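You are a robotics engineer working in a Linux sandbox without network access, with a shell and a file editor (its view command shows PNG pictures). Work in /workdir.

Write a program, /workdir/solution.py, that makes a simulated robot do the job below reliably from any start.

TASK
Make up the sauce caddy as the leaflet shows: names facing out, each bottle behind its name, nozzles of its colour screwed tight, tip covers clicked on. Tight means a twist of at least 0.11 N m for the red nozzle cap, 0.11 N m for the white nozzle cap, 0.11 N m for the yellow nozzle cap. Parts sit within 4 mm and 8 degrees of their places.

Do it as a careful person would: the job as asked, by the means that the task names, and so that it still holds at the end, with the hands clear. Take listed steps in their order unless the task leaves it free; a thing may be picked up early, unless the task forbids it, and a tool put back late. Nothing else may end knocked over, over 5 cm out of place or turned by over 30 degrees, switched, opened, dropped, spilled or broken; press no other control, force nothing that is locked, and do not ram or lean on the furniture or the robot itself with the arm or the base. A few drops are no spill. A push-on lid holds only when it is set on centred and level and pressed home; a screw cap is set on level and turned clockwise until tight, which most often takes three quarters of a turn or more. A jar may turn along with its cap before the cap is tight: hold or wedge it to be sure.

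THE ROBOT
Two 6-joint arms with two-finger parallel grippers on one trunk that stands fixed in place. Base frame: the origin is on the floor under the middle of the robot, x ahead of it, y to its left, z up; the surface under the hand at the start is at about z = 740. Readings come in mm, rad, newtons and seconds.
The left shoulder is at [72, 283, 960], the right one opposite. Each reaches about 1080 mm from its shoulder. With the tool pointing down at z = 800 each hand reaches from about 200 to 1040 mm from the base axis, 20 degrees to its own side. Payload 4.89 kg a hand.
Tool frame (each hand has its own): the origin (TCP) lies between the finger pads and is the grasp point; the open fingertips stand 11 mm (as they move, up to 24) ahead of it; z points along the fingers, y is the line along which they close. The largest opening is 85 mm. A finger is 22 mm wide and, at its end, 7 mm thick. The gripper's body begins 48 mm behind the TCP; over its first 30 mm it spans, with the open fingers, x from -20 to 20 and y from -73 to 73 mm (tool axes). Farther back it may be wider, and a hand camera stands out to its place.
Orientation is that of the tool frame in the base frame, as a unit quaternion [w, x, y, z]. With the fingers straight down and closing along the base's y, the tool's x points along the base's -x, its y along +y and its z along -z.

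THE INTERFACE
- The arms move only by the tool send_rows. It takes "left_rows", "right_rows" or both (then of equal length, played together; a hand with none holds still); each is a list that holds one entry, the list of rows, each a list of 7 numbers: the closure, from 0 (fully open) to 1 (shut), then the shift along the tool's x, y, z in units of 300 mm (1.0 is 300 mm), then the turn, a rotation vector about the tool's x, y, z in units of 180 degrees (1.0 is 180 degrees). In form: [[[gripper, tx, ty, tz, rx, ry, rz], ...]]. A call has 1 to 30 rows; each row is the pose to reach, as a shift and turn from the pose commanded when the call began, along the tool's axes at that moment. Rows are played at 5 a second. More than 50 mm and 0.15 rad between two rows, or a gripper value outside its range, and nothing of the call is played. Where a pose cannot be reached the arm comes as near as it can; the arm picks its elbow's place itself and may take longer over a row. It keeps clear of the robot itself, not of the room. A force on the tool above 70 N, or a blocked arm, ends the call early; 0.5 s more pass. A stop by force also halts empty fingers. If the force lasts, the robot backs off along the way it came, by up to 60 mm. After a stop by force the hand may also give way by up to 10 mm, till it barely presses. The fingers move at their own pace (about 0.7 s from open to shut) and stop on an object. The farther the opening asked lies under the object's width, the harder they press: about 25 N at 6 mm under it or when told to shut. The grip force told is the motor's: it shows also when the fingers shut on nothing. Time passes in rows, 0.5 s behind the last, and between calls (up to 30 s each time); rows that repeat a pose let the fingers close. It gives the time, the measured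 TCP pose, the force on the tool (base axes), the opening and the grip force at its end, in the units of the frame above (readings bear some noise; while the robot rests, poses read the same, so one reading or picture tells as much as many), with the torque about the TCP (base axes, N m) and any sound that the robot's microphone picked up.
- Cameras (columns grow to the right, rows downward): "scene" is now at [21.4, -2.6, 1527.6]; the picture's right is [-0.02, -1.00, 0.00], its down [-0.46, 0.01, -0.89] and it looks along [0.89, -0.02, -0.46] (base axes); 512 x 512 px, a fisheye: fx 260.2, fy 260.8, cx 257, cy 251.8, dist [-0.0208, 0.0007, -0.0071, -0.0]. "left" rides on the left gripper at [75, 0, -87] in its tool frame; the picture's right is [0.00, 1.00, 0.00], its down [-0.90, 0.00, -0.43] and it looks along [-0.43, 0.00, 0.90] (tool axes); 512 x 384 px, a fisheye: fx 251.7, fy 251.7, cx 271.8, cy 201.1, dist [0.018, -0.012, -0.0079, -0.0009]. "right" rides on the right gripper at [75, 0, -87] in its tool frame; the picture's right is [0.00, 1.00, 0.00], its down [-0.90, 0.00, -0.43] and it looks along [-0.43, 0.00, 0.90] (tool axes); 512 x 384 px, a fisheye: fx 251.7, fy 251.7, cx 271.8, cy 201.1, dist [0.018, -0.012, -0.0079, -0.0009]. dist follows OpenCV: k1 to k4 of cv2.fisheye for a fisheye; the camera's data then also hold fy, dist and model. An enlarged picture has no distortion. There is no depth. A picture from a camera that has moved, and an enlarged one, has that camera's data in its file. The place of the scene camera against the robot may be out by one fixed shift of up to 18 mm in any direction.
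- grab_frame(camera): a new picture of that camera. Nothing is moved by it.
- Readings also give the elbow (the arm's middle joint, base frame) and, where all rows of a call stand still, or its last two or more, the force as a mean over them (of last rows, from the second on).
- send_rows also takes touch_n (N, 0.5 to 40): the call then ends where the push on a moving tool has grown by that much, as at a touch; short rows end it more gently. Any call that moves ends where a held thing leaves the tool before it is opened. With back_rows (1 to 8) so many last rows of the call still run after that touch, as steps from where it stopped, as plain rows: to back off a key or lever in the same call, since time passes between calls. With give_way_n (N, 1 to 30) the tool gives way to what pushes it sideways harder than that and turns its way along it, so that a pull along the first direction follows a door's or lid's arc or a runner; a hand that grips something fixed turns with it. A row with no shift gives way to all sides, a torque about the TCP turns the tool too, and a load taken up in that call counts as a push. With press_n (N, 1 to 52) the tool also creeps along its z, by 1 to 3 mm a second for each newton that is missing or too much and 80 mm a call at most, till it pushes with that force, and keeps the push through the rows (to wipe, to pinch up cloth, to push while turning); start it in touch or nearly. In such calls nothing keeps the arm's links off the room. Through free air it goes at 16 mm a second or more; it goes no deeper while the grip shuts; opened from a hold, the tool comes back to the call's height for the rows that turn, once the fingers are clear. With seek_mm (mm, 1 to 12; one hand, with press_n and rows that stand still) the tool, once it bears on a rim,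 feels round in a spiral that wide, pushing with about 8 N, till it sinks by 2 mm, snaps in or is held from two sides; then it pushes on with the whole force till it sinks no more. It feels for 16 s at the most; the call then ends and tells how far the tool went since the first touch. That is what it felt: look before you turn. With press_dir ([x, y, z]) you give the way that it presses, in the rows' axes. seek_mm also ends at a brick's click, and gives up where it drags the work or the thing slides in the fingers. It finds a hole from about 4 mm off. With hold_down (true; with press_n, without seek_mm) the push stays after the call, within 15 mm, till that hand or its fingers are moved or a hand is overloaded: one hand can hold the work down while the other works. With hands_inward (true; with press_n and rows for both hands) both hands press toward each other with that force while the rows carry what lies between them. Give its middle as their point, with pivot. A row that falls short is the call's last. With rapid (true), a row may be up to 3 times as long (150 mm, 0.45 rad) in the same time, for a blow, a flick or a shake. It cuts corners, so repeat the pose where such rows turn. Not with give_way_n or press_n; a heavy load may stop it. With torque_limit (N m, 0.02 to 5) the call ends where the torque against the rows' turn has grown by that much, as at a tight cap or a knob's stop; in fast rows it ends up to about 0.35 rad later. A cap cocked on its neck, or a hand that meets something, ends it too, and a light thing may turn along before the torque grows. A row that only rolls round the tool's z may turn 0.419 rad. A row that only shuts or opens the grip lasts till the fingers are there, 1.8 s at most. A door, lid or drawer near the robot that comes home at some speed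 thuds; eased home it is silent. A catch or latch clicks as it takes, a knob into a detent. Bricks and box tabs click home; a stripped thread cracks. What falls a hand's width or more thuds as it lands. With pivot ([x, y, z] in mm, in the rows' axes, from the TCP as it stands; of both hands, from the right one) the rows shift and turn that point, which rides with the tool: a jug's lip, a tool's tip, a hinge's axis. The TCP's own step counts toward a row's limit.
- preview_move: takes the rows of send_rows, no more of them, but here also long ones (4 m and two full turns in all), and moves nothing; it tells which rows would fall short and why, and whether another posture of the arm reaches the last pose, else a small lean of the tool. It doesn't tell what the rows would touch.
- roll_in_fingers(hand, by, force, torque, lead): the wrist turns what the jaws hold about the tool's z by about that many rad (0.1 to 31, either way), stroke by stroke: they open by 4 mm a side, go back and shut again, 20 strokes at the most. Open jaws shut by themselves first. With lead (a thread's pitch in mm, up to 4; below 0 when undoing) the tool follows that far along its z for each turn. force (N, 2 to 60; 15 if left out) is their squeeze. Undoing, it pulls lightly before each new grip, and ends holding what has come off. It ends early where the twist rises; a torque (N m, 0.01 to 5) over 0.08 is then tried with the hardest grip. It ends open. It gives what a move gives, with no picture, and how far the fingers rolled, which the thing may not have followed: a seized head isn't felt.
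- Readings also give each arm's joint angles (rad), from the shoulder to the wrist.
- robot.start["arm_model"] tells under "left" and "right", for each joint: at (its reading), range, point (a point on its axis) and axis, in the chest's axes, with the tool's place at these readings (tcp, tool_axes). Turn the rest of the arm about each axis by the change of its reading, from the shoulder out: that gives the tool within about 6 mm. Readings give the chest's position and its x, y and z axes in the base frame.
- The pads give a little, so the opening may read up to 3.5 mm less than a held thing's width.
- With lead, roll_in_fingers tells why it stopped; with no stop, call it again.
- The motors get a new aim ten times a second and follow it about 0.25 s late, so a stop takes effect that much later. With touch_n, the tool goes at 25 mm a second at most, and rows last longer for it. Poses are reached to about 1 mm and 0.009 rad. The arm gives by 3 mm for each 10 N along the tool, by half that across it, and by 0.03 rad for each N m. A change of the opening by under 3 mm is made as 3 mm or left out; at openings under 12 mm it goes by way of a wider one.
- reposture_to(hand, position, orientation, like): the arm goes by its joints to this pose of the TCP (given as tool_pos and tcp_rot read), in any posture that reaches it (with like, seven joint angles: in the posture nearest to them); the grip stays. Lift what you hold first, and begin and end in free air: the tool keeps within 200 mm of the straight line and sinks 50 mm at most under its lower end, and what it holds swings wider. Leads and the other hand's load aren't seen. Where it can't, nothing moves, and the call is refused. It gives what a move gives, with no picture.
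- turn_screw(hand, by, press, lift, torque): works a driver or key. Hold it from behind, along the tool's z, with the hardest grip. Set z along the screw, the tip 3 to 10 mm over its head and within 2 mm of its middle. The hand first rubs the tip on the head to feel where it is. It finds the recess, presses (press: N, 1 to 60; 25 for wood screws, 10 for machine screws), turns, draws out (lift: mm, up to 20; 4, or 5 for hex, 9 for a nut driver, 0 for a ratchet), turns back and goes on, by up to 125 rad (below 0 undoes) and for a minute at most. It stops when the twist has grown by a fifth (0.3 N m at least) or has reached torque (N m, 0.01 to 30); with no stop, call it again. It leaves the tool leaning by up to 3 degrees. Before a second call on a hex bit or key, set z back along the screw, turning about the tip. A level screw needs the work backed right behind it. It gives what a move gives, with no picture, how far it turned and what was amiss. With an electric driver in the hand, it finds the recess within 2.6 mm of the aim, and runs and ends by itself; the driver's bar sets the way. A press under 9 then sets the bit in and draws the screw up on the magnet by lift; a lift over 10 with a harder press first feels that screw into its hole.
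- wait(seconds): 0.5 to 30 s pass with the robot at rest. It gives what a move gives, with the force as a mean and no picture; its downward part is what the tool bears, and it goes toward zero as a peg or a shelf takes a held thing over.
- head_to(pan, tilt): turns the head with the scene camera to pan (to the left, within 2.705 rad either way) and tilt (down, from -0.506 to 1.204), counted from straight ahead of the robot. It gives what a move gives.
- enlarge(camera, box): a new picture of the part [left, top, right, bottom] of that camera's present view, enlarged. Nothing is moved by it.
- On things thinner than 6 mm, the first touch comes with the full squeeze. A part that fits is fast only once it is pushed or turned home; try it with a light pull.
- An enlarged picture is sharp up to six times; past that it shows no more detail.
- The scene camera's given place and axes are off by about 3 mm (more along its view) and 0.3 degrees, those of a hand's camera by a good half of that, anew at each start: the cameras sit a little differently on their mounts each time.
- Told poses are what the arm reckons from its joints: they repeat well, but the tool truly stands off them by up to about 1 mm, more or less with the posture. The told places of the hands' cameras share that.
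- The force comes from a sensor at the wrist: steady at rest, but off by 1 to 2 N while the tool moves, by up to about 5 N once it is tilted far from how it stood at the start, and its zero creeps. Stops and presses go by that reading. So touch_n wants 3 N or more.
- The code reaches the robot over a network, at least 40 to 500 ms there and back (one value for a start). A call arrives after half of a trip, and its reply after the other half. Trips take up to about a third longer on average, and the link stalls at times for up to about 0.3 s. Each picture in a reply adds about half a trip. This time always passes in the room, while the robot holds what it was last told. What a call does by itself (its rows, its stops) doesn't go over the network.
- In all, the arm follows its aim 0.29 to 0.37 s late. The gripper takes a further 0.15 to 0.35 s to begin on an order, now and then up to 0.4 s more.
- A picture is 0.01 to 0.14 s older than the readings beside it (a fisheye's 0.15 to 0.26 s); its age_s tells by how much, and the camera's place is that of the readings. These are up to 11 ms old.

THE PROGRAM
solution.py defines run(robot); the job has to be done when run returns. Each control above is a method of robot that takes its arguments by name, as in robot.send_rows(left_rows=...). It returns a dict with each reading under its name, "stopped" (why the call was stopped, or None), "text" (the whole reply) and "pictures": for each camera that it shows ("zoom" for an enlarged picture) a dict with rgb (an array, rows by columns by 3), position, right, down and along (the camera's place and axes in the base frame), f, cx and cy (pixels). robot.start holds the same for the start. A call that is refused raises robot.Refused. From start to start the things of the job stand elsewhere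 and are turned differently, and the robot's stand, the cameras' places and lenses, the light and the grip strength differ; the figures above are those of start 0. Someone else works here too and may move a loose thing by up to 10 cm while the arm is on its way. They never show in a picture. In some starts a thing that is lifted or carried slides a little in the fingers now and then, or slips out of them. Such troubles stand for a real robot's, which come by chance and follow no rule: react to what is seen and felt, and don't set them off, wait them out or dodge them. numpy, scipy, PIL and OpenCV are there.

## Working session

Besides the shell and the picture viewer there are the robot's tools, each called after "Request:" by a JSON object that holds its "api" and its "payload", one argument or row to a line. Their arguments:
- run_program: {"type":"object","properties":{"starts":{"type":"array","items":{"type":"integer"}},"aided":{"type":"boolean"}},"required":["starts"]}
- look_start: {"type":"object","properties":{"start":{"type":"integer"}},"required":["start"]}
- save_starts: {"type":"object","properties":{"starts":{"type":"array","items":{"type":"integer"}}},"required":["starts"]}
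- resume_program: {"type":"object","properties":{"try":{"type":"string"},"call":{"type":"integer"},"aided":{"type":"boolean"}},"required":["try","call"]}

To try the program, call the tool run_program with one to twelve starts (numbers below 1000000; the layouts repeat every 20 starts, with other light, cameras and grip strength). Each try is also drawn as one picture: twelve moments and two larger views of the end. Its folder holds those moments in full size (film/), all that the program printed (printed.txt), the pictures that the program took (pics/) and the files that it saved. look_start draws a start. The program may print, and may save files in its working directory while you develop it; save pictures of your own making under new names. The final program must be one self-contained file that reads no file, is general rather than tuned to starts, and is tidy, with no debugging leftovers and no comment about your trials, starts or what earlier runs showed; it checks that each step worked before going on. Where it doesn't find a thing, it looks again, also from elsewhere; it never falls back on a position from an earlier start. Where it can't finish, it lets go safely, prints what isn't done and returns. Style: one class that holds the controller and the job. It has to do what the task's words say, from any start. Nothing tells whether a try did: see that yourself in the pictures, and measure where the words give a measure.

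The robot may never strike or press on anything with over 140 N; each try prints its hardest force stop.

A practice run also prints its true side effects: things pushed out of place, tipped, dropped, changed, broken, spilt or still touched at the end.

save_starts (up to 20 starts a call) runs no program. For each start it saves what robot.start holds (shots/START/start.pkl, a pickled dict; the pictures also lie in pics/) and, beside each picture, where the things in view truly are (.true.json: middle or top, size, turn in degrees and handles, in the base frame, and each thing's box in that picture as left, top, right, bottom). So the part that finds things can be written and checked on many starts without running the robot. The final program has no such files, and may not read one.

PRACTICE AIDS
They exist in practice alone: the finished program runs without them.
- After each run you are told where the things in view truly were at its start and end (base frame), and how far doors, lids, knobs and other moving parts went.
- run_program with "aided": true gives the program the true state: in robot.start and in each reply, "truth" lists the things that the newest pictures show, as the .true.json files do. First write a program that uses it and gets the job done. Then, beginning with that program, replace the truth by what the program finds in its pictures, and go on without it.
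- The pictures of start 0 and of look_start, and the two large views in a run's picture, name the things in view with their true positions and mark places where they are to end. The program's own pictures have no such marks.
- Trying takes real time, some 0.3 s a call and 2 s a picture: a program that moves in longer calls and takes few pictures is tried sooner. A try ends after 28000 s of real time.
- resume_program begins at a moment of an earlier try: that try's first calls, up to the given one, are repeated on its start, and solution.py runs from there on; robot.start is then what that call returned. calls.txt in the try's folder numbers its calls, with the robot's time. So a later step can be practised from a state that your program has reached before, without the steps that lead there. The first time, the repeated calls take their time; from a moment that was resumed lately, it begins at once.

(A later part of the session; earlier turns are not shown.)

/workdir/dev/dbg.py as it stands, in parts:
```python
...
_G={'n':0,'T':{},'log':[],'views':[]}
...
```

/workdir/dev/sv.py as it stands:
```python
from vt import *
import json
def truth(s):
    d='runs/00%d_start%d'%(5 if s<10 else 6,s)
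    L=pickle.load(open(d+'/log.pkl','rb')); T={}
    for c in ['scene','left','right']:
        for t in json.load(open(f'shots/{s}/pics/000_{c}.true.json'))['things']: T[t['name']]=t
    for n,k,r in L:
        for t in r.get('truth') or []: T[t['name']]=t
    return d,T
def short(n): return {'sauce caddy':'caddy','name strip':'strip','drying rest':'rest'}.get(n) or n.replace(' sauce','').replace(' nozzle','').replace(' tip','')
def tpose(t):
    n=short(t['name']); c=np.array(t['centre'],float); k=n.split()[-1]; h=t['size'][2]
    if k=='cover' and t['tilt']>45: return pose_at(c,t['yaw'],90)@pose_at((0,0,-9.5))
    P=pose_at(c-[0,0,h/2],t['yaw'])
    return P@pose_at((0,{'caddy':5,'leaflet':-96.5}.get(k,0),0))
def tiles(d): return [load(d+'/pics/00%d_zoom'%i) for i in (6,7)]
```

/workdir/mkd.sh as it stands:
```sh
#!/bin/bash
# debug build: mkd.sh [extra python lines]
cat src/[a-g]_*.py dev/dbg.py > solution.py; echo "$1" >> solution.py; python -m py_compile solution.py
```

```bash
cd /workdir; sed -n 261,500p src/f_job.py
```

```text
            return None
        if not self.loads[hand] and self.width(hand) < 80:
            self.set_opening(hand, 85)
        self.travel(hand, tool)
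        return self.look(hand, point, radius)

    def fit(self, views, name, pose, search=0.0, spread=3.0):
        """Refit the pose of a thing that rests on something level; gives it with the share of matching edges."""
        shape, centre = shape_of(name), apply(pose, middle_of(name))
        turns = [] if " " in name and lean_of(pose) < 45 else [spread * UP * (3 if " " in name else 0.5)]
        freedoms = freedoms_of(pose, [spread * X, spread * Y, 0.3 * UP], turns, centre)
        blockers = self.solids(but=[name, "rest"])
        if search:
            pose, _ = align(views[-1], shape, pose, freedoms, search, blockers)
        return refine(views, shape, pose, freedoms, blockers)

    def remember(self, name, pose):
        """Note a thing's pose, and with it the poses of what belongs to it."""
        if name == "caddy" and self.mounted:
            for part in self.mounted:
                self.poses[part] = pose @ inv(self.poses[name]) @ self.poses[part]
        if name == "strip" and name not in self.mounted:
            self.poses["rest"] = shifted(pose, -STRIP_ON_REST * UP)
        self.poses[name] = pose
        self.seen_at.append(pose[:2, 3])

    def inspect(self, name, guess):
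        """Look for a thing round a pose with a hand's camera, and measure it; tells whether it is there."""
        kind, point = kind_of(name), apply(guess, middle_of(name))
        sides = {"caddy": [-guess[:3, 1], guess[:3, 1]], "strip": [-guess[:3, 1]]}.get(kind, ())
        distance, radius, slant = {"caddy": (190, 190, 20), "strip": (170, 170, 30), "bottle": (170, 130, 5)}.get(kind, (110, 75, 0))
        but = [name, "rest"] if kind == "strip" else [name]
        view = self.view_from_above(point, distance, radius, slant, but, sides)
        if view is None:
            return False
        pose, score = detect(view, name, self.solids(but), lambda spots: norm((spots - point)[..., :2], axis=-1) < radius)
        if score < 0.35:
            note("inspect", name, "not seen", score)  #D
            return False
        flips = [pose]
        if kind == "caddy":
            flips.append(pose @ pose_at(yaw=180))
        if kind == "cover":
            centre = apply(pose, middle_of(name))[:2]
            flips = [pose_at((*centre, TABLE))] + [
                pose_at((*centre, TABLE + COVER_RADIUS), yaw, 90) @ pose_at(-middle_of(name)) for yaw in range(0, 360, 30)]
        fits = [self.fit([view], name, flip, search=8) for flip in flips]
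        pose, match = max(fits, key=lambda fit: fit[1])
        note_pose(self, "inspect", name, pose, score, np.sort([f[1] for f in fits])[::-1][:4])  #D
        if match < 0.5:
            return False
        self.remember(name, pose)
        if kind == "strip":
            self.read_names(view, pose)
        return True

    def read_names(self, view, pose):
        """Which hole of the caddy belongs to which colour: the strip's labels have the sauces' colours."""
        labels = [silhouette(view, [apply(pose, label)]) for label in LABELS["solids"]]
        order = max(itertools.permutations(COLOURS),
                    key=lambda order: sum(tints(view)[colour][label].sum() for colour, label in zip(order, labels)))
        self.holes = {colour: (k - 1) * HOLE_PITCH for k, colour in enumerate(order)}

    def locate(self, name, overview=None):
        """Find a thing: where it was last seen, from the head, and last by sweeping the worktop with the hands."""
        last = apply(self.poses[name], middle_of(name)) if name in self.poses else None
        if last is not None and self.inspect(name, self.poses[name]):
            return
        if name != "caddy":
            self.poses.pop(name, None)
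        around = last if last is not None else self.poses.get("caddy", pose_at((700, 0, 0)))[:3, 3]
        spots = sorted(lattice((540, 840), (-450, -150, 150, 450), (TABLE,)), key=lambda spot: norm((spot - around)[:2]))
        views = itertools.chain([overview or self.overview()], (self.view_from_above(spot, 260, 290) for spot in spots))
        for view in filter(None, views):
            pose, score = detect(view, name, self.solids(but=[name, "rest"] if name == "strip" else [name]))
            if score > 0.35 and self.inspect(name, pose):
                return
        raise Trouble(f"the {name} is nowhere to be seen", name)

    def survey(self):
        for hand in HANDS:
            self.follow(hand, [stance_of(hand, self.tool(hand)), stance_of(hand, PARKED[hand])])
        for hand in HANDS:
            self.calibrate(hand)
        view = self.overview()
        for name in ["strip", "leaflet", "caddy"] + PARTS:
            pose, score = detect(view, name, self.solids())
            note_pose(self, "overview", name, pose, score)  #D
            if score > 0.35:
                self.remember(name, pose)
        rough = dict(self.poses)
        for name in sorted(["strip", "caddy"] + PARTS, key=lambda name: -rough.get(name, pose_at((0, -900, 0)))[1, 3]):
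            self.locate(name, view)
        if "leaflet" in rough:
            errors = [apply(self.poses[name], middle_of(name)) - apply(rough[name], middle_of(name)) for name in rough if name != "leaflet"]
            self.poses["leaflet"] = shifted(rough["leaflet"], np.median(errors, 0))

    # -------------------------------------------------------------- handling

    def grasps(self, name, pose, lift=None, holds=None):
        """The best way for each hand and hold to have the part at that pose in the fingers."""
        kind, best = kind_of(name), {}
        grip = GRIPS[kind]
        for k, (tilt, x, z, extra) in enumerate(grip.holds):
            hold = tool_at((x, 0, z), 0, tilt) @ pose_at((0, 0, -tip_ahead(grip.width)))
            turns = [turn for turn in range(0, 360, 180 if kind == "strip" else 10)
                     if abs((pose @ pose_at(yaw=turn))[2, 1]) < 0.1 or lean_of(pose) < 45]
            tools = np.array([pose @ pose_at(yaw=turn) @ hold for turn in turns])
            for hand in HANDS:
                costs = self.costs(hand, tools, grip.opening, (lift or grip.lift) * UP, but=[name]) + extra
                for cost, turn, tool in zip(costs, turns, tools):
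                    key = hand, (k, turn if kind == "strip" else 0)
                    if cost < best.get(key, [np.inf])[0]:
                        best[key] = Grasp(cost, *key, tool)
        return list(best.values())

    @staticmethod
    def pair(picks, places):
        """The cheapest grasp among the picks that one of the places goes with, and what both cost."""
        pairs = [(pick.cost + place.cost, pick) for pick in picks for place in places if pick[1:3] == place[1:3]]
        return min(pairs, key=lambda pair: pair[0], default=(np.inf, None))

    def free_poses(self, name):
        """Poses in which the part may rest at free spots amid the things, the handiest first."""
        amid = cv2.convexHull(np.float32(self.seen_at))
        spots = np.array([spot for spot in lattice(range(450, 900, 35), range(-420, 421, 35), (TABLE,))
                          if cv2.pointPolygonTest(amid, tuple(spot[:2]), True) > -15])
        probes = np.c_[spots + 10 * UP, np.full(len(spots), 45)][:, None]
        gaps = np.min([gap_to(probes, shape_of(other), pose) for other, pose in self.poses.items() if other != name], 0)
        stances = [np.eye(4)] + [pose_at((0, 0, COVER_RADIUS), yaw, 90) for yaw in (90, -90) if kind_of(name) == "cover"]
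        order = np.argsort(norm(spots[:, :2] - (620, 0), axis=1) / 12 - gaps)
        return [shifted(stance, spot) for spot in spots[order][gaps[order] > 0][:10] for stance in stances]

    def pick(self, name, grasp):
        hand, grip, pose = grasp.hand, GRIPS[kind_of(name)], self.poses[name]
        hold, centre = inv(pose) @ grasp.tool, apply(pose, middle_of(name))
        self.set_opening(hand, 85)
        self.travel(hand, shifted(grasp.tool, grip.lift * UP))
        view = self.look(hand, centre, 18 + norm(middle_of(name) - np.vstack(shape_of(name)["solids"]), axis=1).max())
        pose, match = self.fit([view], name, pose, search=6, spread=1.5)
        note_pose(self, "pick", name, pose, match)  #D
        if match < 0.55:
            raise Trouble(f"the {name} is not where it was", name)
        self.remember(name, pose)
        self.set_opening(hand, grip.opening)
        self.settle(hand, shifted(pose @ hold, 12 * UP), 15.0)
        self.touch(hand, -12 * UP, 6)
        if self.tool(hand)[2, 3] < (pose @ hold)[2, 3] + 2.5:
            self.set_opening(hand, 0)
        if abs(self.width(hand) - grip.width) > min(3.5, grip.width / 2):
            self.set_opening(hand, grip.opening)
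            self.rise(hand, grip.lift)
            raise Trouble(f"the fingers missed the {name}", name)
        self.loads[hand] = Load(name, grasp.hold, pinched(name, inv(self.tool(hand)) @ self.poses.pop(name)))
        self.rise(hand, 42 if name == "strip" else 26)

    def release(self, hand):
        """Let go of the load where it is, and go up from it."""
        load, self.loads[hand] = self.loads[hand], None
        grip = GRIPS[kind_of(load.name)]
        self.remember(load.name, self.tool(hand) @ load.pose)
        self.set_opening(hand, grip.opening)
        self.rise(hand, grip.lift)

    def held_pose(self, hand):
        return self.tool(hand) @ self.loads[hand].pose

    def tool_for(self, hand, goal):
        """The tool pose that brings the load to the goal; a round part may end up turned about its axis."""
        part = self.held_pose(hand)
        if self.loads[hand].name != "strip":
            turn = Rotation.align_vectors([goal[:3, 2]], [part[:3, 2]])[0].as_matrix()
            goal = np.block([[turn @ part[:3, :3], goal[:3, 3:]], [goal[3]]])
        return goal @ inv(self.loads[hand].pose)

    def refit_load(self, hand, view):
        """Measure how the load sits in the fingers now: it may have slid down and swung about the pads."""
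        load, tool, pose = self.loads[hand], self.tool(hand), self.held_pose(hand)
        shape, closing = shape_of(load.name), tool[:3, 1]
        ahead = np.cross(closing, UP)
        shifts, turns = [3 * UP, 0.4 * closing, 0.4 * ahead], [1.5 * closing, 0.2 * ahead]
        if load.name == "strip":
            shifts, turns = [2 * ahead, 0.3 * closing], [0.2 * UP]
        freedoms = freedoms_of(pose, shifts, turns, apply(tool, (0, 0, tip_ahead(self.width(hand)) - 8)))
        blockers = self.solids(but=[load.name, *self.poses])
        fits = [refine([view], shape, pose @ nudge(slid * freedoms[0]), freedoms, blockers) for slid in (0, -1, -2, -3, -4, 1)]
        pose, match = max(fits, key=lambda fit: fit[1] + 0.05 * (fit is fits[0]))
        note("in hand", load.name, "moved", (pose - self.held_pose(hand))[:3, 3], lean_of(pose), np.array([f[1] for f in fits]))  #D
        if match > 0.5:
            self.loads[hand] = load._replace(pose=inv(tool) @ pose)

    def put_down(self, hand, pose, place):
        self.travel(hand, shifted(place.tool, 30 * UP))
        self.settle(hand, shifted(self.tool_for(hand, pose), 10 * UP))
        self.touch(hand, -16 * UP, 4)
        self.release(hand)

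    def holder_of(self, name):
        return next((hand for hand, load in self.loads.items() if load and load.name == name), None)

    def fetch(self, name, places):
        """Have the part in the fingers in a way that one of the places goes with, regrasping it if need be."""
        for _ in range(4):
            hand = self.holder_of(name)
            if hand:
                suits = [place for place in places if place[1:3] == (hand, self.loads[hand].hold)]
                if suits:
                    return min(suits, key=lambda place: place.cost)
                self.lay_aside(hand)
            picks = self.grasps(name, self.poses[name])
            cost, pick = self.pair(picks, places)
            note("fetch", name, cost, pick and (pick.hand, pick.hold, stance_of(pick.hand, pick.tool)))  #D
            for pose in self.free_poses(name) if cost > 5 and name != "strip" else ():
                halts = self.grasps(name, pose)
                (first, start), (second, _) = self.pair(picks, halts), self.pair(halts, places)
                if first + second + 1 < cost:
                    note("relay", name, first, second, pose[:3, 3], start.hand, start.hold)  #D
                    self.pick(name, start)
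                    self.put_down(start.hand, pose, self.pair(halts, [start])[1])
                    break
            else:
                if pick is None:
                    raise Trouble(f"no hand can take the {name} to its place")
                self.pick(name, pick)
        raise Trouble(f"the {name} could not be taken in a way that suits its place")

    def lay_aside(self, hand):
        """Put the load back on the worktop, or the strip back in its rest."""
        load = self.loads[hand]
        for pose in [shifted(self.poses["rest"], STRIP_ON_REST * UP)] if load.name == "strip" else self.free_poses(load.name):
            for place in self.grasps(load.name, pose):
                if place[1:3] == (hand, load.hold):
                    return self.put_down(hand, pose, place)
        raise Trouble(f"there is no place to put the {load.name} down")
```

```bash
cd /workdir; cat src/g_steps.py dev/dbg.py; cat dev/pr.sh
```

```text
    # -------------------------------------------------------------- the leaflet's steps

    def refit_caddy(self, view):
        pose, match = self.fit([view], "caddy", self.poses["caddy"], search=5, spread=1.5)
        note_pose(self, "refit", "caddy", pose, match)  #D
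        if match < 0.5:
            raise Trouble("the caddy is not where it was", "caddy")
        self.remember("caddy", pose)

    def mount(self, hand, seat):
        name = self.loads[hand].name
        self.mounted.add(name)
        self.release(hand)
        self.poses[name] = seat

    def square_strip(self, hand):
        """Level the strip by setting it down on the caddy's top, and measure there how the two lie."""
        ridge = pose_at((0, -33, CADDY_HEIGHT))
        self.travel(hand, self.tool_for(hand, shifted(self.poses["caddy"] @ ridge, 20 * UP)))
        self.refit_caddy(self.look(hand, apply(self.poses["caddy"] @ ridge, (0, 0, 30)), 190))
        self.settle(hand, self.tool_for(hand, shifted(self.poses["caddy"] @ ridge, 10 * UP)), 10.0)
        if not self.touch(hand, -16 * UP, 8, pace=3.0):
            raise Trouble("the strip did not meet the caddy's top", "caddy")
        held = self.held_pose(hand)
        level = pose_at((*held[:2, 3], TABLE + CADDY_HEIGHT), yaw_of(held))
        self.loads[hand] = self.loads[hand]._replace(pose=pinched("strip", inv(self.tool(hand)) @ level))
        self.rise(hand, 4)
        view = self.look(hand, apply(level, (0, 0, 30)), 190)
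        self.refit_load(hand, view)
        self.refit_caddy(view)

    def slide_in_strip(self):
        """Lay the strip's lower edge against the caddy's front, over the clips, and slide it down along it."""
        hand = self.fetch("strip", self.grasps("strip", self.poses["caddy"] @ SLOT, lift=60)).hand
        for aside in (0, 1.3, -1.3, 2.6, -2.6):
            self.square_strip(hand)
            slot = self.poses["caddy"] @ SLOT
            for offset in ((aside, -3, 43), (aside, -3, 35)):
                self.settle(hand, self.tool_for(hand, slot @ pose_at(offset)), 8.0)
            self.straight(hand, self.tool_for(hand, slot @ pose_at((aside, 1.8, 35))), 2.0)
            note_close(self, hand)  #D
            self.touch(hand, -40 * UP, 7)
            self.refit_caddy(self.look(hand, apply(slot, (0, 0, 50)), 190))
            ends = apply(inv(self.poses["caddy"] @ SLOT) @ self.held_pose(hand), [(-104, 0, 0), (104, 0, 0)])
            note("strip down", ends.ravel())  #D
            if np.abs(ends[:, 1:]).max() < 3:
                return self.mount(hand, self.poses["caddy"] @ SLOT)
            self.rise(hand, 59 - ends[:, 2].mean())
        raise Trouble("the strip does not go in behind the clips", "caddy")

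    def stand_bottle(self, colour):
        name, hole = f"{colour} bottle", pose_at((self.holes[colour], 0, HOLE_FLOOR))
        place = self.fetch(name, self.grasps(name, self.poses["caddy"] @ hole))
        hand = place.hand
        self.travel(hand, shifted(place.tool, 64 * UP))
        view = self.look(hand, apply(self.poses["caddy"] @ hole, (0, 0, 75)), 105)
        self.refit_load(hand, view)
        self.refit_caddy(view)
        goal = self.poses["caddy"] @ hole
        self.settle(hand, self.tool_for(hand, shifted(goal, 45 * UP)), 10.0)
        self.touch(hand, -51 * UP, 5)
        note("bottle down", (inv(goal) @ self.held_pose(hand))[:3, 3])  #D
        if self.held_pose(hand)[2, 3] > goal[2, 3] + 12:
            self.rise(hand, goal[2, 3] + 64 - self.held_pose(hand)[2, 3])
            raise Trouble(f"the {name} caught on the rim of its hole")
        self.mount(hand, goal)

    def plan_twisting(self, hand, bottle):
        """How the other hand holds the bottle, and the range of yaw that this leaves the hand on the cap."""
        other, foot = other_hand(hand), self.poses[bottle][:3, 3]
        place = foot + (CAP_SEAT + 2.5 + tip_ahead(GRIPS["cap"].width)) * UP
        away = place[:2] - shoulder_of(hand)[:2]
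        yaws = np.degrees(np.arctan2(away[1], away[0])) + np.arange(180, -181, -10)
        tools = np.array([tool_at(place, yaw) for yaw in yaws])
        costs = self.costs(hand, tools, 54, 45 * UP, but=[bottle])
        balls = self.balls(hand, tools, 54)[1]
        holds = np.array([tool_at(foot + height * UP, yaw, tilt) @ pose_at((0, 0, -8))
                          for height in (76, 86, 96) for tilt in (50, 58, 66, 74) for yaw in range(0, 360, 6)])
        strains = self.costs(other, holds, 60, -HOLD_WAY * holds[:, :3, 2], but=[bottle])
        best = np.inf, None, None
        for k in np.argsort(strains)[:min(150, np.isfinite(strains).sum())]:
            free = np.isfinite(costs) & (gap_between(balls, self.balls(other, holds[k:k + 1], 60)[1][0]) > 4)
            run = max((list(run) for ok, run in itertools.groupby(range(len(yaws)), free.__getitem__) if ok), key=len, default=[])
            if len(run) > 6 and strains[k] + costs[run].min() + 30 / len(run) < best[0]:
                best = strains[k] + costs[run].min() + 30 / len(run), holds[k], tools[run]
        return best

    def hold_bottle(self, hand, name, tool):
        view = self.look(hand, apply(self.poses[name], (0, 0, 85)), 60)
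        pose, match = self.fit([view], name, self.poses[name], search=4, spread=1.0)
        note_pose(self, "hold", name, pose, match)  #D
        aside = (pose - self.poses[name])[:3, 3] @ tool[:3, 1]
        self.settle(hand, tool @ pose_at((0, aside, -25)), 10.0)
        if self.touch(hand, 25 * tool[:3, 2], 6):
            raise Trouble(f"the fingers met something beside the {name}", "caddy")
        self.set_opening(hand, 0)
        if abs(self.width(hand) - GRIPS["bottle"].width) > 3.5:
            raise Trouble(f"the fingers missed the {name}", "caddy")

    def roll(self, hand, angle, pace, **options):
        """Turn the tool clockwise about its own axis; tells why it stopped, if it did."""
        rows = int(abs(angle) / pace) + 1
        shares = np.minimum(np.arange(1, rows + 3) / rows, 1)
        return self.send(hand, np.outer(shares, (0, 0, 0, 0, 0, np.radians(angle))), **options)

    def regrip(self, hand, first, angle=0.0):
        """Let go of the cap and take it anew, that far clockwise from the yaw first; gives the twist read while open."""
        load, self.loads[hand] = self.loads[hand], None
        gripping = self.tool(hand)
        by = angle - ((first - yaw_of(gripping) + 30) % 360 - 30)
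        self.set_opening(hand, 54)
        self.roll(hand, by, 22)
        self.settle(hand, gripping @ pose_at(yaw=by))
        idle = self.state[hand + "_ft_torque"][2]
        self.set_opening(hand, 0)
        self.loads[hand] = load
        return idle

    def tighten(self, hand, idle):
        """Turn on in small steps; tells whether the cap stands a twist well over the one asked for."""
        twists = []
        while len(twists) < 12 and not (twists and twists[-1] > TIGHT_NM):
            self.roll(hand, 4, 5)
            twists.append(self.state[hand + "_ft_torque"][2] - idle)
        note("twists", np.array(twists))  #D
        return twists[-1] > TIGHT_NM or np.median(twists[-5:]) > SNUG_NM

    def screw_down(self, hand, bottle, stroke):
        """Turn the cap till it is tight. If it binds before it is down, it sits cocked and is taken off again."""
        first, strokes = yaw_of(self.tool(hand)), 0
        while strokes * stroke < 1500:
            strokes += 1
            stopped = self.roll(hand, stroke, 9, press_n=6, torque_limit=SNUG_NM)
            height = self.held_pose(hand)[2, 3] - bottle[2, 3]
            note("stroke", (first - yaw_of(self.tool(hand)) + 30) % 360 - 30, height)  #D
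            idle = self.regrip(hand, first)
            if stopped:
                if not self.tighten(hand, idle):
                    self.regrip(hand, first)
                elif height < CAP_SEAT + 3.5:
                    return True
                else:
                    break
        for _ in range(strokes + 1):
            self.regrip(hand, first, stroke)
            self.roll(hand, -stroke, 15)
        return False

    def screw_on_cap(self, colour):
        name, bottle = f"{colour} cap", f"{colour} bottle"
        plans = {hand: self.plan_twisting(hand, bottle) for hand in HANDS}
        note("plans", {h: (p[0], p[1] is not None and (stance_of(HANDS[h == HANDS[0]], p[1]), len(p[2]))) for h, p in plans.items()})  #D
        place = self.fetch(name, [Grasp(cost, hand, (0, 0), sweep[0]) for hand, (cost, _, sweep) in plans.items() if cost < np.inf])
        hand, other = place.hand, other_hand(place.hand)
        _, hold, sweep = plans[hand]
        self.travel(hand, shifted(place.tool, 42 * UP))
        self.set_opening(other, 60)
        self.travel(other, hold @ pose_at((0, 0, -HOLD_WAY)), alone=False)
        try:
            self.hold_bottle(other, bottle, hold)
            view = self.look(hand, apply(self.poses[bottle], (0, 0, 145)), 60)
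            self.refit_load(hand, view)
            pose, match = self.fit([view], bottle, self.poses[bottle], search=4, spread=1.5)
            note_pose(self, "neck", bottle, pose, match)  #D
            self.settle(hand, self.tool_for(hand, pose @ pose_at((0, 0, BOTTLE_HEIGHT + 3))), 10.0)
            self.touch(hand, -20 * UP, 4, pace=3.0)
            note("cap on", (inv(pose) @ self.held_pose(hand))[:3, 3])  #D
            if not self.screw_down(hand, pose, min(240, 10 * (len(sweep) - 1))):
                self.rise(hand, 35)
                raise Trouble(f"the {name} does not screw down")
            note_tight(self, hand, other, colour)  #D
            self.mount(hand, self.poses[bottle] @ pose_at((0, 0, CAP_SEAT)))
        finally:
            self.set_opening(other, 60)
            self.straight(other, self.tool(other) @ inv(pose_at((0, 0, HOLD_WAY + (inv(hold) @ self.tool(other))[2, 3]))))

    def click_on_cover(self, colour):
        """Find the nozzle from two heights, feel for it with the cover's mouth, and press the cover home."""
        name, cap = f"{colour} cover", f"{colour} cap"
        place = self.fetch(name, self.grasps(name, self.poses[cap] @ pose_at((0, 0, COVER_SEAT)), lift=64))
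        hand, views = place.hand, []
        for height in (64, 26):
            self.travel(hand, shifted(place.tool, height * UP))
            views.append(self.look(hand, apply(self.poses[cap], (0, 0, 18 + height / 2 + 8)), 30 + 0.7 * height))
        self.refit_load(hand, views[-1])
        pose, match = self.fit(views, cap, self.poses[cap], search=4, spread=1.0)
        note_pose(self, "nozzle", cap, pose, match)  #D
        if match < 0.5:
            raise Trouble(f"the {cap} is not where it was", "caddy")
        ahead = np.cross(self.tool(hand)[:3, 1], UP)
        for aside in (0, 2, -2, 4, -4, 6, -6):
            self.settle(hand, self.tool_for(hand, shifted(pose, (CAP_HEIGHT + 4) * UP + aside * ahead)), 10.0)
            touched = self.touch(hand, (COVER_SEAT - CAP_HEIGHT - 7) * UP, 4, pace=2.0)
            height = (self.held_pose(hand) - pose)[2, 3]
            note("cover on", (inv(pose) @ self.held_pose(hand))[:3, 3])  #D
            if touched and height < COVER_SEAT + 6 and not self.heard("snap"):
                self.send(hand, np.zeros((6, 6)), press_n=12, press_dir=(-self.tool(hand)[2, :3]).tolist())
                note("cover pressed", (inv(pose) @ self.held_pose(hand))[:3, 3])  #D
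            if self.heard("snap"):
                return self.mount(hand, pose @ pose_at((0, 0, COVER_SEAT)))
            self.rise(hand, CAP_HEIGHT + 4 - (self.held_pose(hand) - pose)[2, 3])
        self.rise(hand, 12)
        raise Trouble(f"the {name} did not click on")

    # -------------------------------------------------------------- the whole job

    def persist(self, step, *arguments):
        lost = ()
        for attempts_left in (3, 2, 1, 0):
            try:
                for name in lost:
                    self.locate(name)
                return step(*arguments)
            except Trouble as trouble:
                print(f"Trouble: {trouble}.")
                if not attempts_left:
                    raise
                lost = trouble.lost

    def work(self):
        self.persist(self.survey)
        self.persist(self.slide_in_strip)
        for step in (self.stand_bottle, self.screw_on_cap, self.click_on_cover):
            for colour in self.holes:
                self.persist(step, colour)
        for hand in HANDS:
            self.park(hand)


def run(robot):
    CaddyMaker(robot).work()

# ---- debug wrapper
import pickle as _pk, traceback as _tb
np.set_printoptions(precision=2,suppress=True,linewidth=200)
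_G={'n':0,'T':{},'log':[],'views':[]}
def _f(a):
    if isinstance(a,(float,np.floating)): return '%.2f'%a
    return str(a).replace('np.float64','')
def note(*a): print('#%d'%_G['n'],*map(_f,a))
def _short(n): return {'sauce caddy':'caddy','name strip':'strip','drying rest':'rest'}.get(n) or n.replace(' sauce','').replace(' nozzle','').replace(' tip','')
def _tpose(t):
    c=np.array(t['centre'],float); k=_short(t['name']).split()[-1]
    if k=='cover' and t['tilt']>45: return pose_at(c,t['yaw'],90)@pose_at((0,0,-9.5))
    return pose_at(c-[0,0,t['size'][2]/2],t['yaw'])@pose_at((0,{'caddy':5,'leaflet':-96.5}.get(k,0),0))
def note_pose(s,tag,name,pose,*a):
    if pose is None: return note(tag,name,'NONE')
    m=middle_of(name); e=''
    if name in _G['T']:
        P=_tpose(_G['T'][name]); e='err %s'%(apply(pose,m)-apply(P,m)).round(1)
        if ' ' not in name or lean_of(P)>45: e+=' dyaw %.1f'%wrap(yaw_of(pose)-yaw_of(P))
        if abs(lean_of(P)-lean_of(pose))>30: e+=' WRONGLEAN'
    note(tag,name,apply(pose,m).round(1),'yaw %.1f lean %.0f'%(yaw_of(pose),lean_of(pose)),*a,e)
def note_reply(s,h,opt):
    r=s.state; extra=[l.split('; the commanded')[0].replace('the force on the tool changed by as much as was asked','touch')[:160] for l in r['text'].split('\n') if not l.startswith(('left_','right_','chest','head','time_s','hardest press')) and 'joints allow' not in l]
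    if opt or extra or r['stopped']: note('  ',h,{k:v for k,v in opt.items() if k!='press_dir'},r[h+'_tool_pos'],'F',r[h+'_contact_force'],'T',r[h+'_ft_torque'],'w',r[h+'_grip_width'],*extra)
def note_view(s,h,C): _G['views'].append(dict(n=_G['n'],hand=h,camera=C,tool=s.tool(h),width=s.width(h),poses=dict(s.poses),loads={k:(tuple(v) if v else None) for k,v in s.loads.items()},truth=dict(_G['T']),tools={k:(s.tool(k),s.width(k)) for k in HANDS}))
def note_close(s,h):
    if globals().get('CLOSE'):
        p=s.robot.grab_frame(camera='scene')['pictures']['scene']; l=apply(inv(camera_of(p)),apply(s.held_pose(h),middle_of(s.loads[h].name))); th=np.arctan2(norm(l[:2]),l[2]); u,v=np.array([p['cx'],p['cy']])+p['f']*th*l[:2]/norm(l[:2])
        s.robot.enlarge(camera='scene',box=[float(u-42),float(v-42),float(u+42),float(v+42)]); s.robot.grab_frame(camera=h)
def note_tight(s,h,o,c):
    T=_G['T']
    if c+' cap' in T: note('  truth cap',T[c+' cap']['centre'],T[c+' cap']['yaw'],'bottle',T[c+' bottle']['yaw'],'holder F',s.state[o+'_contact_force'],s.state[o+'_ft_torque'])
class _Log:
    def __init__(s,r):
        s._r=r; s.start=r.start; s.Refused=r.Refused; s._add('start',{},r.start)
    def _add(s,n,k,r):
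        o=dict(r); o['pictures']={c:{k:v for k,v in p.items() if k!='rgb'} for c,p in r.get('pictures',{}).items()}
        _G['log'].append((n,k,o))
        for t in r.get('truth') or []: _G['T'][_short(t['name'])]=t
    def __getattr__(s,n):
        f=getattr(s._r,n)
        def g(**k):
            _G['n']+=1
            r=f(**k); s._add(n,k,r); return r
        return g
_run=run
def run(robot):
    try: _run(_Log(robot))
    except Exception: print(_tb.format_exc()[-900:])
    finally: _pk.dump((_G['log'],_G['views']),open('log.pkl','wb'))
#!/bin/bash
# pr.sh run : compact printed log
sed -e 's/hardest press of base, trunk or arm so far: [0-9]* N//' -e 's/the force on the tool changed.*/touch/' -e 's/the torque grew.*/torque/' -e 's/; the commanded.*//' -e 's/ (\(left\|right\) hand)//' -e 's/ lean 0//' -e 's/yaw -0.0 //' runs/$1/printed.txt | grep -v "^#[0-9]*    [a-z]* {} .*w [0-9.]* *$" | cut -c1-200
```

```bash
cd /workdir; python - <<'E'
import re
s=open('dev/dbg.py').read()
s=s.replace("def note(*a): print('#%d'%_G['n'],*map(_f,a))","""import builtins as _bi
_NOTES=[]
def note(*a): _NOTES.append(' '.join(['#%d'%_G['n'],*map(_f,a)]))
def print(*a):
    note(*a); _bi.print('#%d'%_G['n'],*a)""")
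s=s.replace("    finally: _pk.dump((_G['log'],_G['views']),open('log.pkl','wb'))","    finally: _pk.dump((_G['log'],_G['views']),open('log.pkl','wb')); open('notes.txt','w').write('\\n'.join(_NOTES)+'\\n')")
open('dev/dbg.py','w').write(s)
E
sed -i 's#runs/$1/printed.txt#$( [ -f runs/$1/notes.txt ] \&\& echo runs/$1/notes.txt || echo runs/$1/printed.txt )#' dev/pr.sh; cat dev/pr.sh; cat dev/mock.py; ./mkd.sh; ls runs | tail
```

```text
#!/bin/bash
# pr.sh run : compact printed log
sed -e 's/hardest press of base, trunk or arm so far: [0-9]* N//' -e 's/the force on the tool changed.*/touch/' -e 's/the torque grew.*/torque/' -e 's/; the commanded.*//' -e 's/ (\(left\|right\) hand)//' -e 's/ lean 0//' -e 's/yaw -0.0 //' $( [ -f runs/$1/notes.txt ] && echo runs/$1/notes.txt || echo runs/$1/printed.txt ) | grep -v "^#[0-9]*    [a-z]* {} .*w [0-9.]* *$" | cut -c1-200
import sys,glob,time,pickle; sys.path.insert(0,'/workdir/dev')
import numpy as np
np.set_printoptions(precision=0,suppress=True,linewidth=200)
src=''.join(open(f).read() for f in sorted(glob.glob('/workdir/src/[a-g]_*.py')))
exec(compile(src,'/tmp/all.py','exec')); open('/tmp/all.py','w').write(src)
import sv
V='-v' in sys.argv
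LOG=[]
def note(*a):
    if V and a[0] in('fetch','relay','plans'): print('   ',*a)
    if a[0]=='relay': LOG.append('relay '+a[1])
    if a[0]=='fetch' and 7<a[2]<np.inf: LOG.append('cost %s %.0f'%(a[1],a[2]))
def _no(*a): pass
note_pose=note_reply=note_view=note_close=note_tight=_no
class R:
    start={}
    def wait(s,**k): return {'stopped':None}
class M(CaddyMaker):
    def __init__(s,T):
        super().__init__(R()); s.t={h:PARKED[h].copy() for h in HANDS}; s.w={h:85. for h in HANDS}; s.T=T; s.calls=0; s.rows=0; s.state={'stopped':None,'left_ft_torque':[0,0,0],'right_ft_torque':[0,0,0]}; s.turn=0
    def tool(s,h): return s.t[h].copy()
    def width(s,h): return s.w[h]
    def send(s,h,steps,**o):
        s.calls+=1; s.rows+=len(steps)+3; assert 1<=len(steps)<=30,len(steps)
        P=[np.eye(4)]+[nudge(x) for x in steps]
        for a,b in zip(P,P[1:]):
            d=step_of(inv(a)@b); assert norm(d[:3])<=50 and (norm(d[3:])<=.15 or norm(d[:5])<1e-6 and abs(d[5])<.419),d
        st,_=posture(h,np.array([s.t[h]@p for p in P[1:]]))
        if np.isinf(st).any(): LOG.append('OUT:'+sys._getframe(2).f_code.co_name)
        s.t[h]=s.t[h]@P[-1]
        if 'torque_limit' in o:
            s.turn+=sum(step_of(inv(a)@b)[5] for a,b in zip(P,P[1:]))
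            if s.turn>12.5: s.turn=0; return 'torque'
    def tighten(s,h,i): return True
    def follow(s,h,way):
        T=np.concatenate(list(paced(way,8))); o=other_hand(h); ob=s.balls(o,s.tool(o)[None],s.width(o),s.loads[o])[1][0]
        st,g,z=s.room(h,T,s.width(h),s.loads[h],others=ob)
        if g.min()<min(8,g[0],g[-1])-2 or z.min()<10: LOG.append('TIGHT %.0f z%.0f %s'%(g.min(),z.min(),s.loads[h] and s.loads[h].name))
        if V and s.loads[h]: print('   carry',s.loads[h].name,z[::4])
        super().follow(h,way)
    def touch(s,h,by,force,pace=4.):
        if s.loads[h]: by=by*(1-(6 if norm(by)<17 else 5)/norm(by))
        s.state['heard']='snap'
        s.straight(h,shifted(s.tool(h),by),max(pace,norm(by)/25)); return bool(s.loads[h])
    def set_opening(s,h,o):
        s.calls+=1
        if o==0:
            tip=apply(s.t[h],(0,0,15)); c=dict(s.poses); 
            n=min((n for n in c if kind_of(n) in GRIPS),key=lambda n:norm(apply(c[n],(0,0,{'strip':45,'bottle':90}.get(kind_of(n),8)))-tip))
            o=GRIPS[kind_of(n)].width
            if sys._getframe(1).f_code.co_name not in('pick','hold_bottle'): o=41.5
        s.w[h]=o
    def look(s,*a): return None
    def fit(s,v,n,p,**k): return p,1.
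    def refit_load(s,*a): pass
    def locate(s,n,*a):
        kind=kind_of(n); d,r,sl={"caddy": (190, 190, 0), "strip": (170, 170, 30), "bottle": (170, 130, 5)}.get(kind, (110, 75, 0))
        t=dict(s.t); s.view_from_above(apply(s.poses[n],middle_of(n)),d,r,sl,[n])
        if all(np.allclose(t[h],s.t[h]) for h in HANDS): LOG.append('NOVIEW '+n)
    def survey(s):
        for n,p in s.T.items(): s.remember(n,p)
        s.holes=dict(red=-72,white=0,yellow=72)
        for n in sorted(['strip','caddy']+PARTS,key=lambda n:-s.poses[n][1,3]): s.locate(n)
def layout(i):
    d,T=sv.truth(i); T={sv.short(n):sv.tpose(t) for n,t in T.items()}
    if 'leaflet' not in T:
        v=join_views([make_view(p,camera_of(p)) for p in sv.tiles(d)]); P,_=detect(v,'leaflet'); S,_=detect(v,'strip'); T['leaflet']=shifted(P,(T['strip']-S)[:3,3])
    return T
import os
if not os.path.exists('/workdir/dev/layouts.pkl'): pickle.dump([layout(i) for i in range(20)],open('/workdir/dev/layouts.pkl','wb'))
LAY=pickle.load(open('/workdir/dev/layouts.pkl','rb'))
def randlay(i):
    g=np.random.default_rng(i); T={k:v.copy() for k,v in LAY[i%20].items()}
    T['rest']=shifted(T['strip'],-8*UP)
    def ok(n,P):
        b=load_balls(shape_of(n),P)[None]; c=P[:3,3]
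        return 430<c[0]<(850 if n=='caddy' else 985) and abs(c[1])<(160 if n=='caddy' else 560) and all(gap_to(b,shape_of(o),p)[0]>30 for o,p in T.items() if o!=n)
    for n in ['caddy']+PARTS:
        for _ in range(30):
            d=g.uniform(-70,70,2); P=pose_at(T[n][:3,3]+(*d,0),g.uniform(0,360) if n!='caddy' or i%2 else g.uniform(-20,20))@pose_at(-T[n][:3,3])@T[n]
            if ok(n,P): T[n]=P; break
    del T['rest']; return T
def go(tag,T):
    LOG.clear(); m=M(T); t0=time.time()
    try: m.work(); r='ok'
    except Trouble as e: r='FAIL caddy %s %.0f'%(T['caddy'][:2,3],yaw_of(T['caddy']))
    print(tag,r,m.calls,'calls %ds cpu %ds'%(m.rows/5,time.time()-t0),*sorted(set(LOG)),sep=' | ',flush=True)
if __name__=='__main__':
    for i in [int(a) for a in sys.argv[1:] if a!='-v']: go(i,LAY[i] if i<20 else randlay(i))
008_start3
009_start3
010_start3
011_start3
012_start3
013_start0
013_start1
013_start6
013_start8
014_start3
```

Request:
{"api": "run_program", "payload": {
  "starts": [0,1,6,2],
  "aided": true
}}

```text
start 0: the program ran to its end; ended at 392 s after 192 calls; force stops 0; side effects: none; picture: runs/015_start0/film.png
truly, at the start (base frame, mm): sauce caddy middle [645.0, 13.0, 764.0], turned 104.0 degrees; name strip middle [761.0, -265.0, 775.0], turned -90.0 degrees; red sauce bottle middle [534.0, 394.0, 811.0], turned 9.0 degrees; white sauce bottle middle [514.0, 145.0, 811.0], turned -60.0 degrees; yellow sauce bottle middle [606.0, 227.0, 811.0], turned -88.0 degrees; red nozzle cap middle [828.0, -220.0, 763.0], turned 165.0 degrees; red tip cover middle [619.0, -336.0, 747.0], turned -99.0 degrees; white nozzle cap middle [468.0, -283.0, 763.0], turned 70.0 degrees; white tip cover middle [607.0, -186.0,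 749.0], turned -63.0 degrees; yellow nozzle cap middle [627.0, -444.0, 763.0], turned -140.0 degrees; yellow tip cover middle [566.0, -264.0, 747.0], turned 87.0 degrees; drying rest middle [761.0, -265.0, 753.0], turned -90.0 degrees; leaflet middle [987.0, -292.0, 873.0], turned -95.0 degrees
truly, at the end (base frame, mm): sauce caddy middle [645.0, 13.0, 764.0], turned 103.0 degrees; name strip middle [681.0, 21.0, 776.0], turned 103.0 degrees; red sauce bottle middle [656.0, -58.0, 820.0], turned -31.0 degrees; white sauce bottle middle [640.0, 13.0, 820.0], turned -77.0 degrees; yellow sauce bottle middle [493.0, 217.0, 765.0], turned 146.0 degrees; red nozzle cap middle [828.0, -220.0, 763.0], turned 165.0 degrees; red tip cover middle [619.0, -336.0, 747.0], turned -99.0 degrees; white nozzle cap middle [468.0, -283.0, 763.0], turned 70.0 degrees; white tip cover middle [607.0, -186.0, 749.0], turned -63.0 degrees; yellow nozzle cap middle [627.0, -444.0, 763.0], turned -140.0 degrees; yellow tip cover middle [566.0, -264.0, 747.0], turned 87.0 degrees; leaflet middle [987.0, -292.0, 873.0], turned -95.0 degrees; drying rest middle [761.0, -265.0, 753.0], turned -90.0 degrees
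#115 Trouble: the yellow bottle slipped out of the fingers.
#142 Trouble: the yellow bottle is nowhere to be seen.
#167 Trouble: the yellow bottle is nowhere to be seen.
#192 Trouble: the yellow bottle is nowhere to be seen.
#192 Traceback (most recent call last):
  File "solution.py", line 1392, in run
    try: _run(_Log(robot))
         ~~~~^^^^^^^^^^^^^
  File "solution.py", line 1339, in run
    CaddyMaker(robot).work()
    ~~~~~~~~~~~~~~~~~~~~~~^^
  File "solution.py", line 1333, in work
    self.persist(step, colour)
    ~~~~~~~~~~~~^^^^^^^^^^^^^^
  File "solution.py", line 1320, in persist
    self.locate(name)
    ~~~~~~~~~~~^^^^^^
  File "solution.py", line 951, in locate
    raise Trouble(f"the {name} is nowhere to be seen", name)
<run_path>.Trouble: the yellow bottle is nowhere to be seen

start 1: the program ran to its end; ended at 1118 s after 590 calls; force stops 0; side effects: caddy mustard tip is still touched; picture: runs/015_start1/film.png
truly, at the start (base frame, mm): sauce caddy middle [721.0, -146.0, 764.0], turned 92.0 degrees; name strip middle [800.0, -347.0, 775.0], turned -91.0 degrees; red sauce bottle middle [819.0, 242.0, 811.0], turned -141.0 degrees; white sauce bottle middle [768.0, 103.0, 811.0], turned -53.0 degrees; yellow sauce bottle middle [593.0, 173.0, 811.0], turned -60.0 degrees; red nozzle cap middle [591.0, -145.0, 763.0], turned 180.0 degrees; red tip cover middle [752.0, -536.0, 747.0], turned -21.0 degrees; white nozzle cap middle [634.0, -374.0, 763.0], turned -48.0 degrees; white tip cover middle [656.0, -296.0, 747.0], turned -125.0 degrees; yellow nozzle cap middle [567.0, -19.0, 763.0], turned 118.0 degrees; yellow tip cover middle [723.0, -430.0, 747.0], turned -113.0 degrees; drying rest middle [800.0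, -347.0, 753.0], turned -91.0 degrees
truly, at the end (base frame, mm): sauce caddy middle [721.0, -147.0, 764.0], turned 92.0 degrees; name strip middle [758.0, -146.0, 776.0], turned 92.0 degrees; red sauce bottle middle [718.0, -220.0, 820.0], turned 172.0 degrees; white sauce bottle middle [716.0, -148.0, 820.0], turned -91.0 degrees; yellow sauce bottle middle [714.0, -75.0, 820.0], turned -50.0 degrees; red nozzle cap middle [718.0, -220.0, 901.0], turned -125.0 degrees; red tip cover middle [718.0, -220.0, 924.0], turned 180.0 degrees; white nozzle cap middle [716.0, -148.0, 901.0], turned 14.0 degrees; white tip cover middle [716.0, -148.0, 924.0], turned -177.0 degrees; yellow nozzle cap middle [714.0, -75.0, 901.0], turned -96.0 degrees; yellow tip cover middle [708.0, -78.0, 949.0], turned -172.0 degrees; drying rest middle [800.0, -347.0, 753.0], turned -91.0 degrees; leaflet middle [982.0, -353.0, 873.0], turned -95.0 degrees
#80 Trouble: the left hand did not get to its place.
#83 Trouble: the left hand did not get to its place.
#84 Trouble: the left arm fell short.
#296 Trouble: the yellow cap is not where it was.
#465 Trouble: the yellow cover did not click on.
#507 Trouble: the yellow cover did not click on.
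#549 Trouble: the yellow cover did not click on.
#590 Trouble: the yellow cover did not click on.
#590 Traceback (most recent call last):
  File "solution.py", line 1392, in run
    try: _run(_Log(robot))
         ~~~~^^^^^^^^^^^^^
  File "solution.py", line 1339, in run
    CaddyMaker(robot).work()
    ~~~~~~~~~~~~~~~~~~~~~~^^
  File "solution.py", line 1333, in work
    self.persist(step, colour)
    ~~~~~~~~~~~~^^^^^^^^^^^^^^
  File "solution.py", line 1321, in persist
    return step(*arguments)
  File "solution.py", line 1311, in click_on_cover
    raise Trouble(f"the {name} did not click on")
<run_path>.Trouble: the yellow cover did not click on

start 6: the program ran to its end; ended at 362 s after 121 calls; force stops 0; side effects: none; picture: runs/015_start6/film.png
truly, at the start (base frame, mm): sauce caddy middle [718.0, 106.0, 764.0], turned -85.0 degrees; name strip middle [894.0, -154.0, 775.0], turned -103.0 degrees; red sauce bottle middle [758.0, 480.0, 811.0], turned -167.0 degrees; white sauce bottle middle [663.0, 277.0, 811.0], turned 135.0 degrees; yellow sauce bottle middle [858.0, 295.0, 811.0], turned -65.0 degrees; red nozzle cap middle [720.0, -93.0, 763.0], turned -58.0 degrees; red tip cover middle [808.0, -194.0, 747.0], turned 44.0 degrees; white nozzle cap middle [742.0, -241.0, 763.0], turned -45.0 degrees; white tip cover middle [816.0, -97.0, 747.0], turned 22.0 degrees; yellow nozzle cap middle [926.0, 156.0, 763.0], turned 164.0 degrees; yellow tip cover middle [715.0, -178.0, 747.0], turned 160.0 degrees; drying rest middle [894.0, -154.0, 753.0], turned -103.0 degrees
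truly, at the end (base frame, mm): sauce caddy middle [718.0, 106.0, 764.0], turned -85.0 degrees; name strip middle [783.0, -90.0, 749.0], turned -104.0 degrees; red sauce bottle middle [758.0, 480.0, 811.0], turned -167.0 degrees; white sauce bottle middle [663.0, 277.0, 811.0], turned 135.0 degrees; yellow sauce bottle middle [858.0, 295.0, 811.0], turned -65.0 degrees; red nozzle cap middle [720.0, -93.0, 763.0], turned -58.0 degrees; red tip cover middle [808.0, -194.0, 747.0], turned 44.0 degrees; white nozzle cap middle [742.0, -241.0, 763.0], turned -45.0 degrees; white tip cover middle [811.0, -109.0, 747.0], turned -94.0 degrees; yellow nozzle cap middle [926.0, 156.0, 763.0], turned 164.0 degrees; yellow tip cover middle [715.0, -178.0, 747.0], turned 160.0 degrees
#45 Trouble: the strip slipped out of the fingers.
#71 Trouble: the strip is nowhere to be seen.
#98 Trouble: the strip is nowhere to be seen.
#121 Trouble: the strip is nowhere to be seen.
#121 Traceback (most recent call last):
  File "solution.py", line 1392, in run
    try: _run(_Log(robot))
         ~~~~^^^^^^^^^^^^^
  File "solution.py", line 1339, in run
    CaddyMaker(robot).work()
    ~~~~~~~~~~~~~~~~~~~~~~^^
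  File "solution.py", line 1330, in work
    self.persist(self.slide_in_strip)
    ~~~~~~~~~~~~^^^^^^^^^^^^^^^^^^^^^
  File "solution.py", line 1320, in persist
    self.locate(name)
    ~~~~~~~~~~~^^^^^^
  File "solution.py", line 951, in locate
    raise Trouble(f"the {name} is nowhere to be seen", name)
<run_path>.Trouble: the strip is nowhere to be seen

start 2: the program ran to its end; ended at 749 s after 386 calls; force stops 0; side effects: none; picture: runs/015_start2/film.png
truly, at the start (base frame, mm): sauce caddy middle [622.0, -74.0, 764.0], turned -80.0 degrees; name strip middle [759.0, -326.0, 775.0], turned -96.0 degrees; red sauce bottle middle [500.0, 344.0, 811.0], turned 36.0 degrees; white sauce bottle middle [750.0, 102.0, 811.0], turned 7.0 degrees; yellow sauce bottle middle [598.0, 277.0, 811.0], turned -111.0 degrees; red nozzle cap middle [483.0, -236.0, 763.0], turned -45.0 degrees; red tip cover middle [733.0, -472.0, 747.0], turned 21.0 degrees; white nozzle cap middle [742.0, -113.0, 763.0], turned 4.0 degrees; white tip cover middle [767.0, -195.0, 747.0], turned -139.0 degrees; yellow nozzle cap middle [597.0, -310.0, 763.0], turned -98.0 degrees; yellow tip cover middle [675.0, -293.0, 749.0], turned -107.0 degrees; drying rest middle [759.0, -326.0, 753.0], turned -96.0 degrees; leaflet middle [943.0, -405.0, 873.0], turned -85.0 degrees
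truly, at the end (base frame, mm): sauce caddy middle [624.0, -74.0, 764.0], turned -80.0 degrees; name strip middle [587.0, -82.0, 776.0], turned -80.0 degrees; red sauce bottle middle [616.0, -2.0, 820.0], turned -3.0 degrees; white sauce bottle middle [630.0, -74.0, 820.0], turned -26.0 degrees; yellow sauce bottle middle [642.0, -145.0, 820.0], turned -102.0 degrees; red nozzle cap middle [616.0, -2.0, 901.0], turned 132.0 degrees; red tip cover middle [616.0, -2.0, 924.0], turned 41.0 degrees; white nozzle cap middle [630.0, -74.0, 901.0], turned 124.0 degrees; white tip cover middle [630.0, -74.0, 924.0], turned -172.0 degrees; yellow nozzle cap middle [642.0, -145.0, 901.0], turned 76.0 degrees; yellow tip cover middle [642.0, -145.0, 924.0], turned -98.0 degrees
#113 Trouble: the yellow bottle slipped out of the fingers.
#135 Trouble: the yellow bottle caught on the rim of its hole.
#315 Trouble: the red cover slipped out of the fingers.
```

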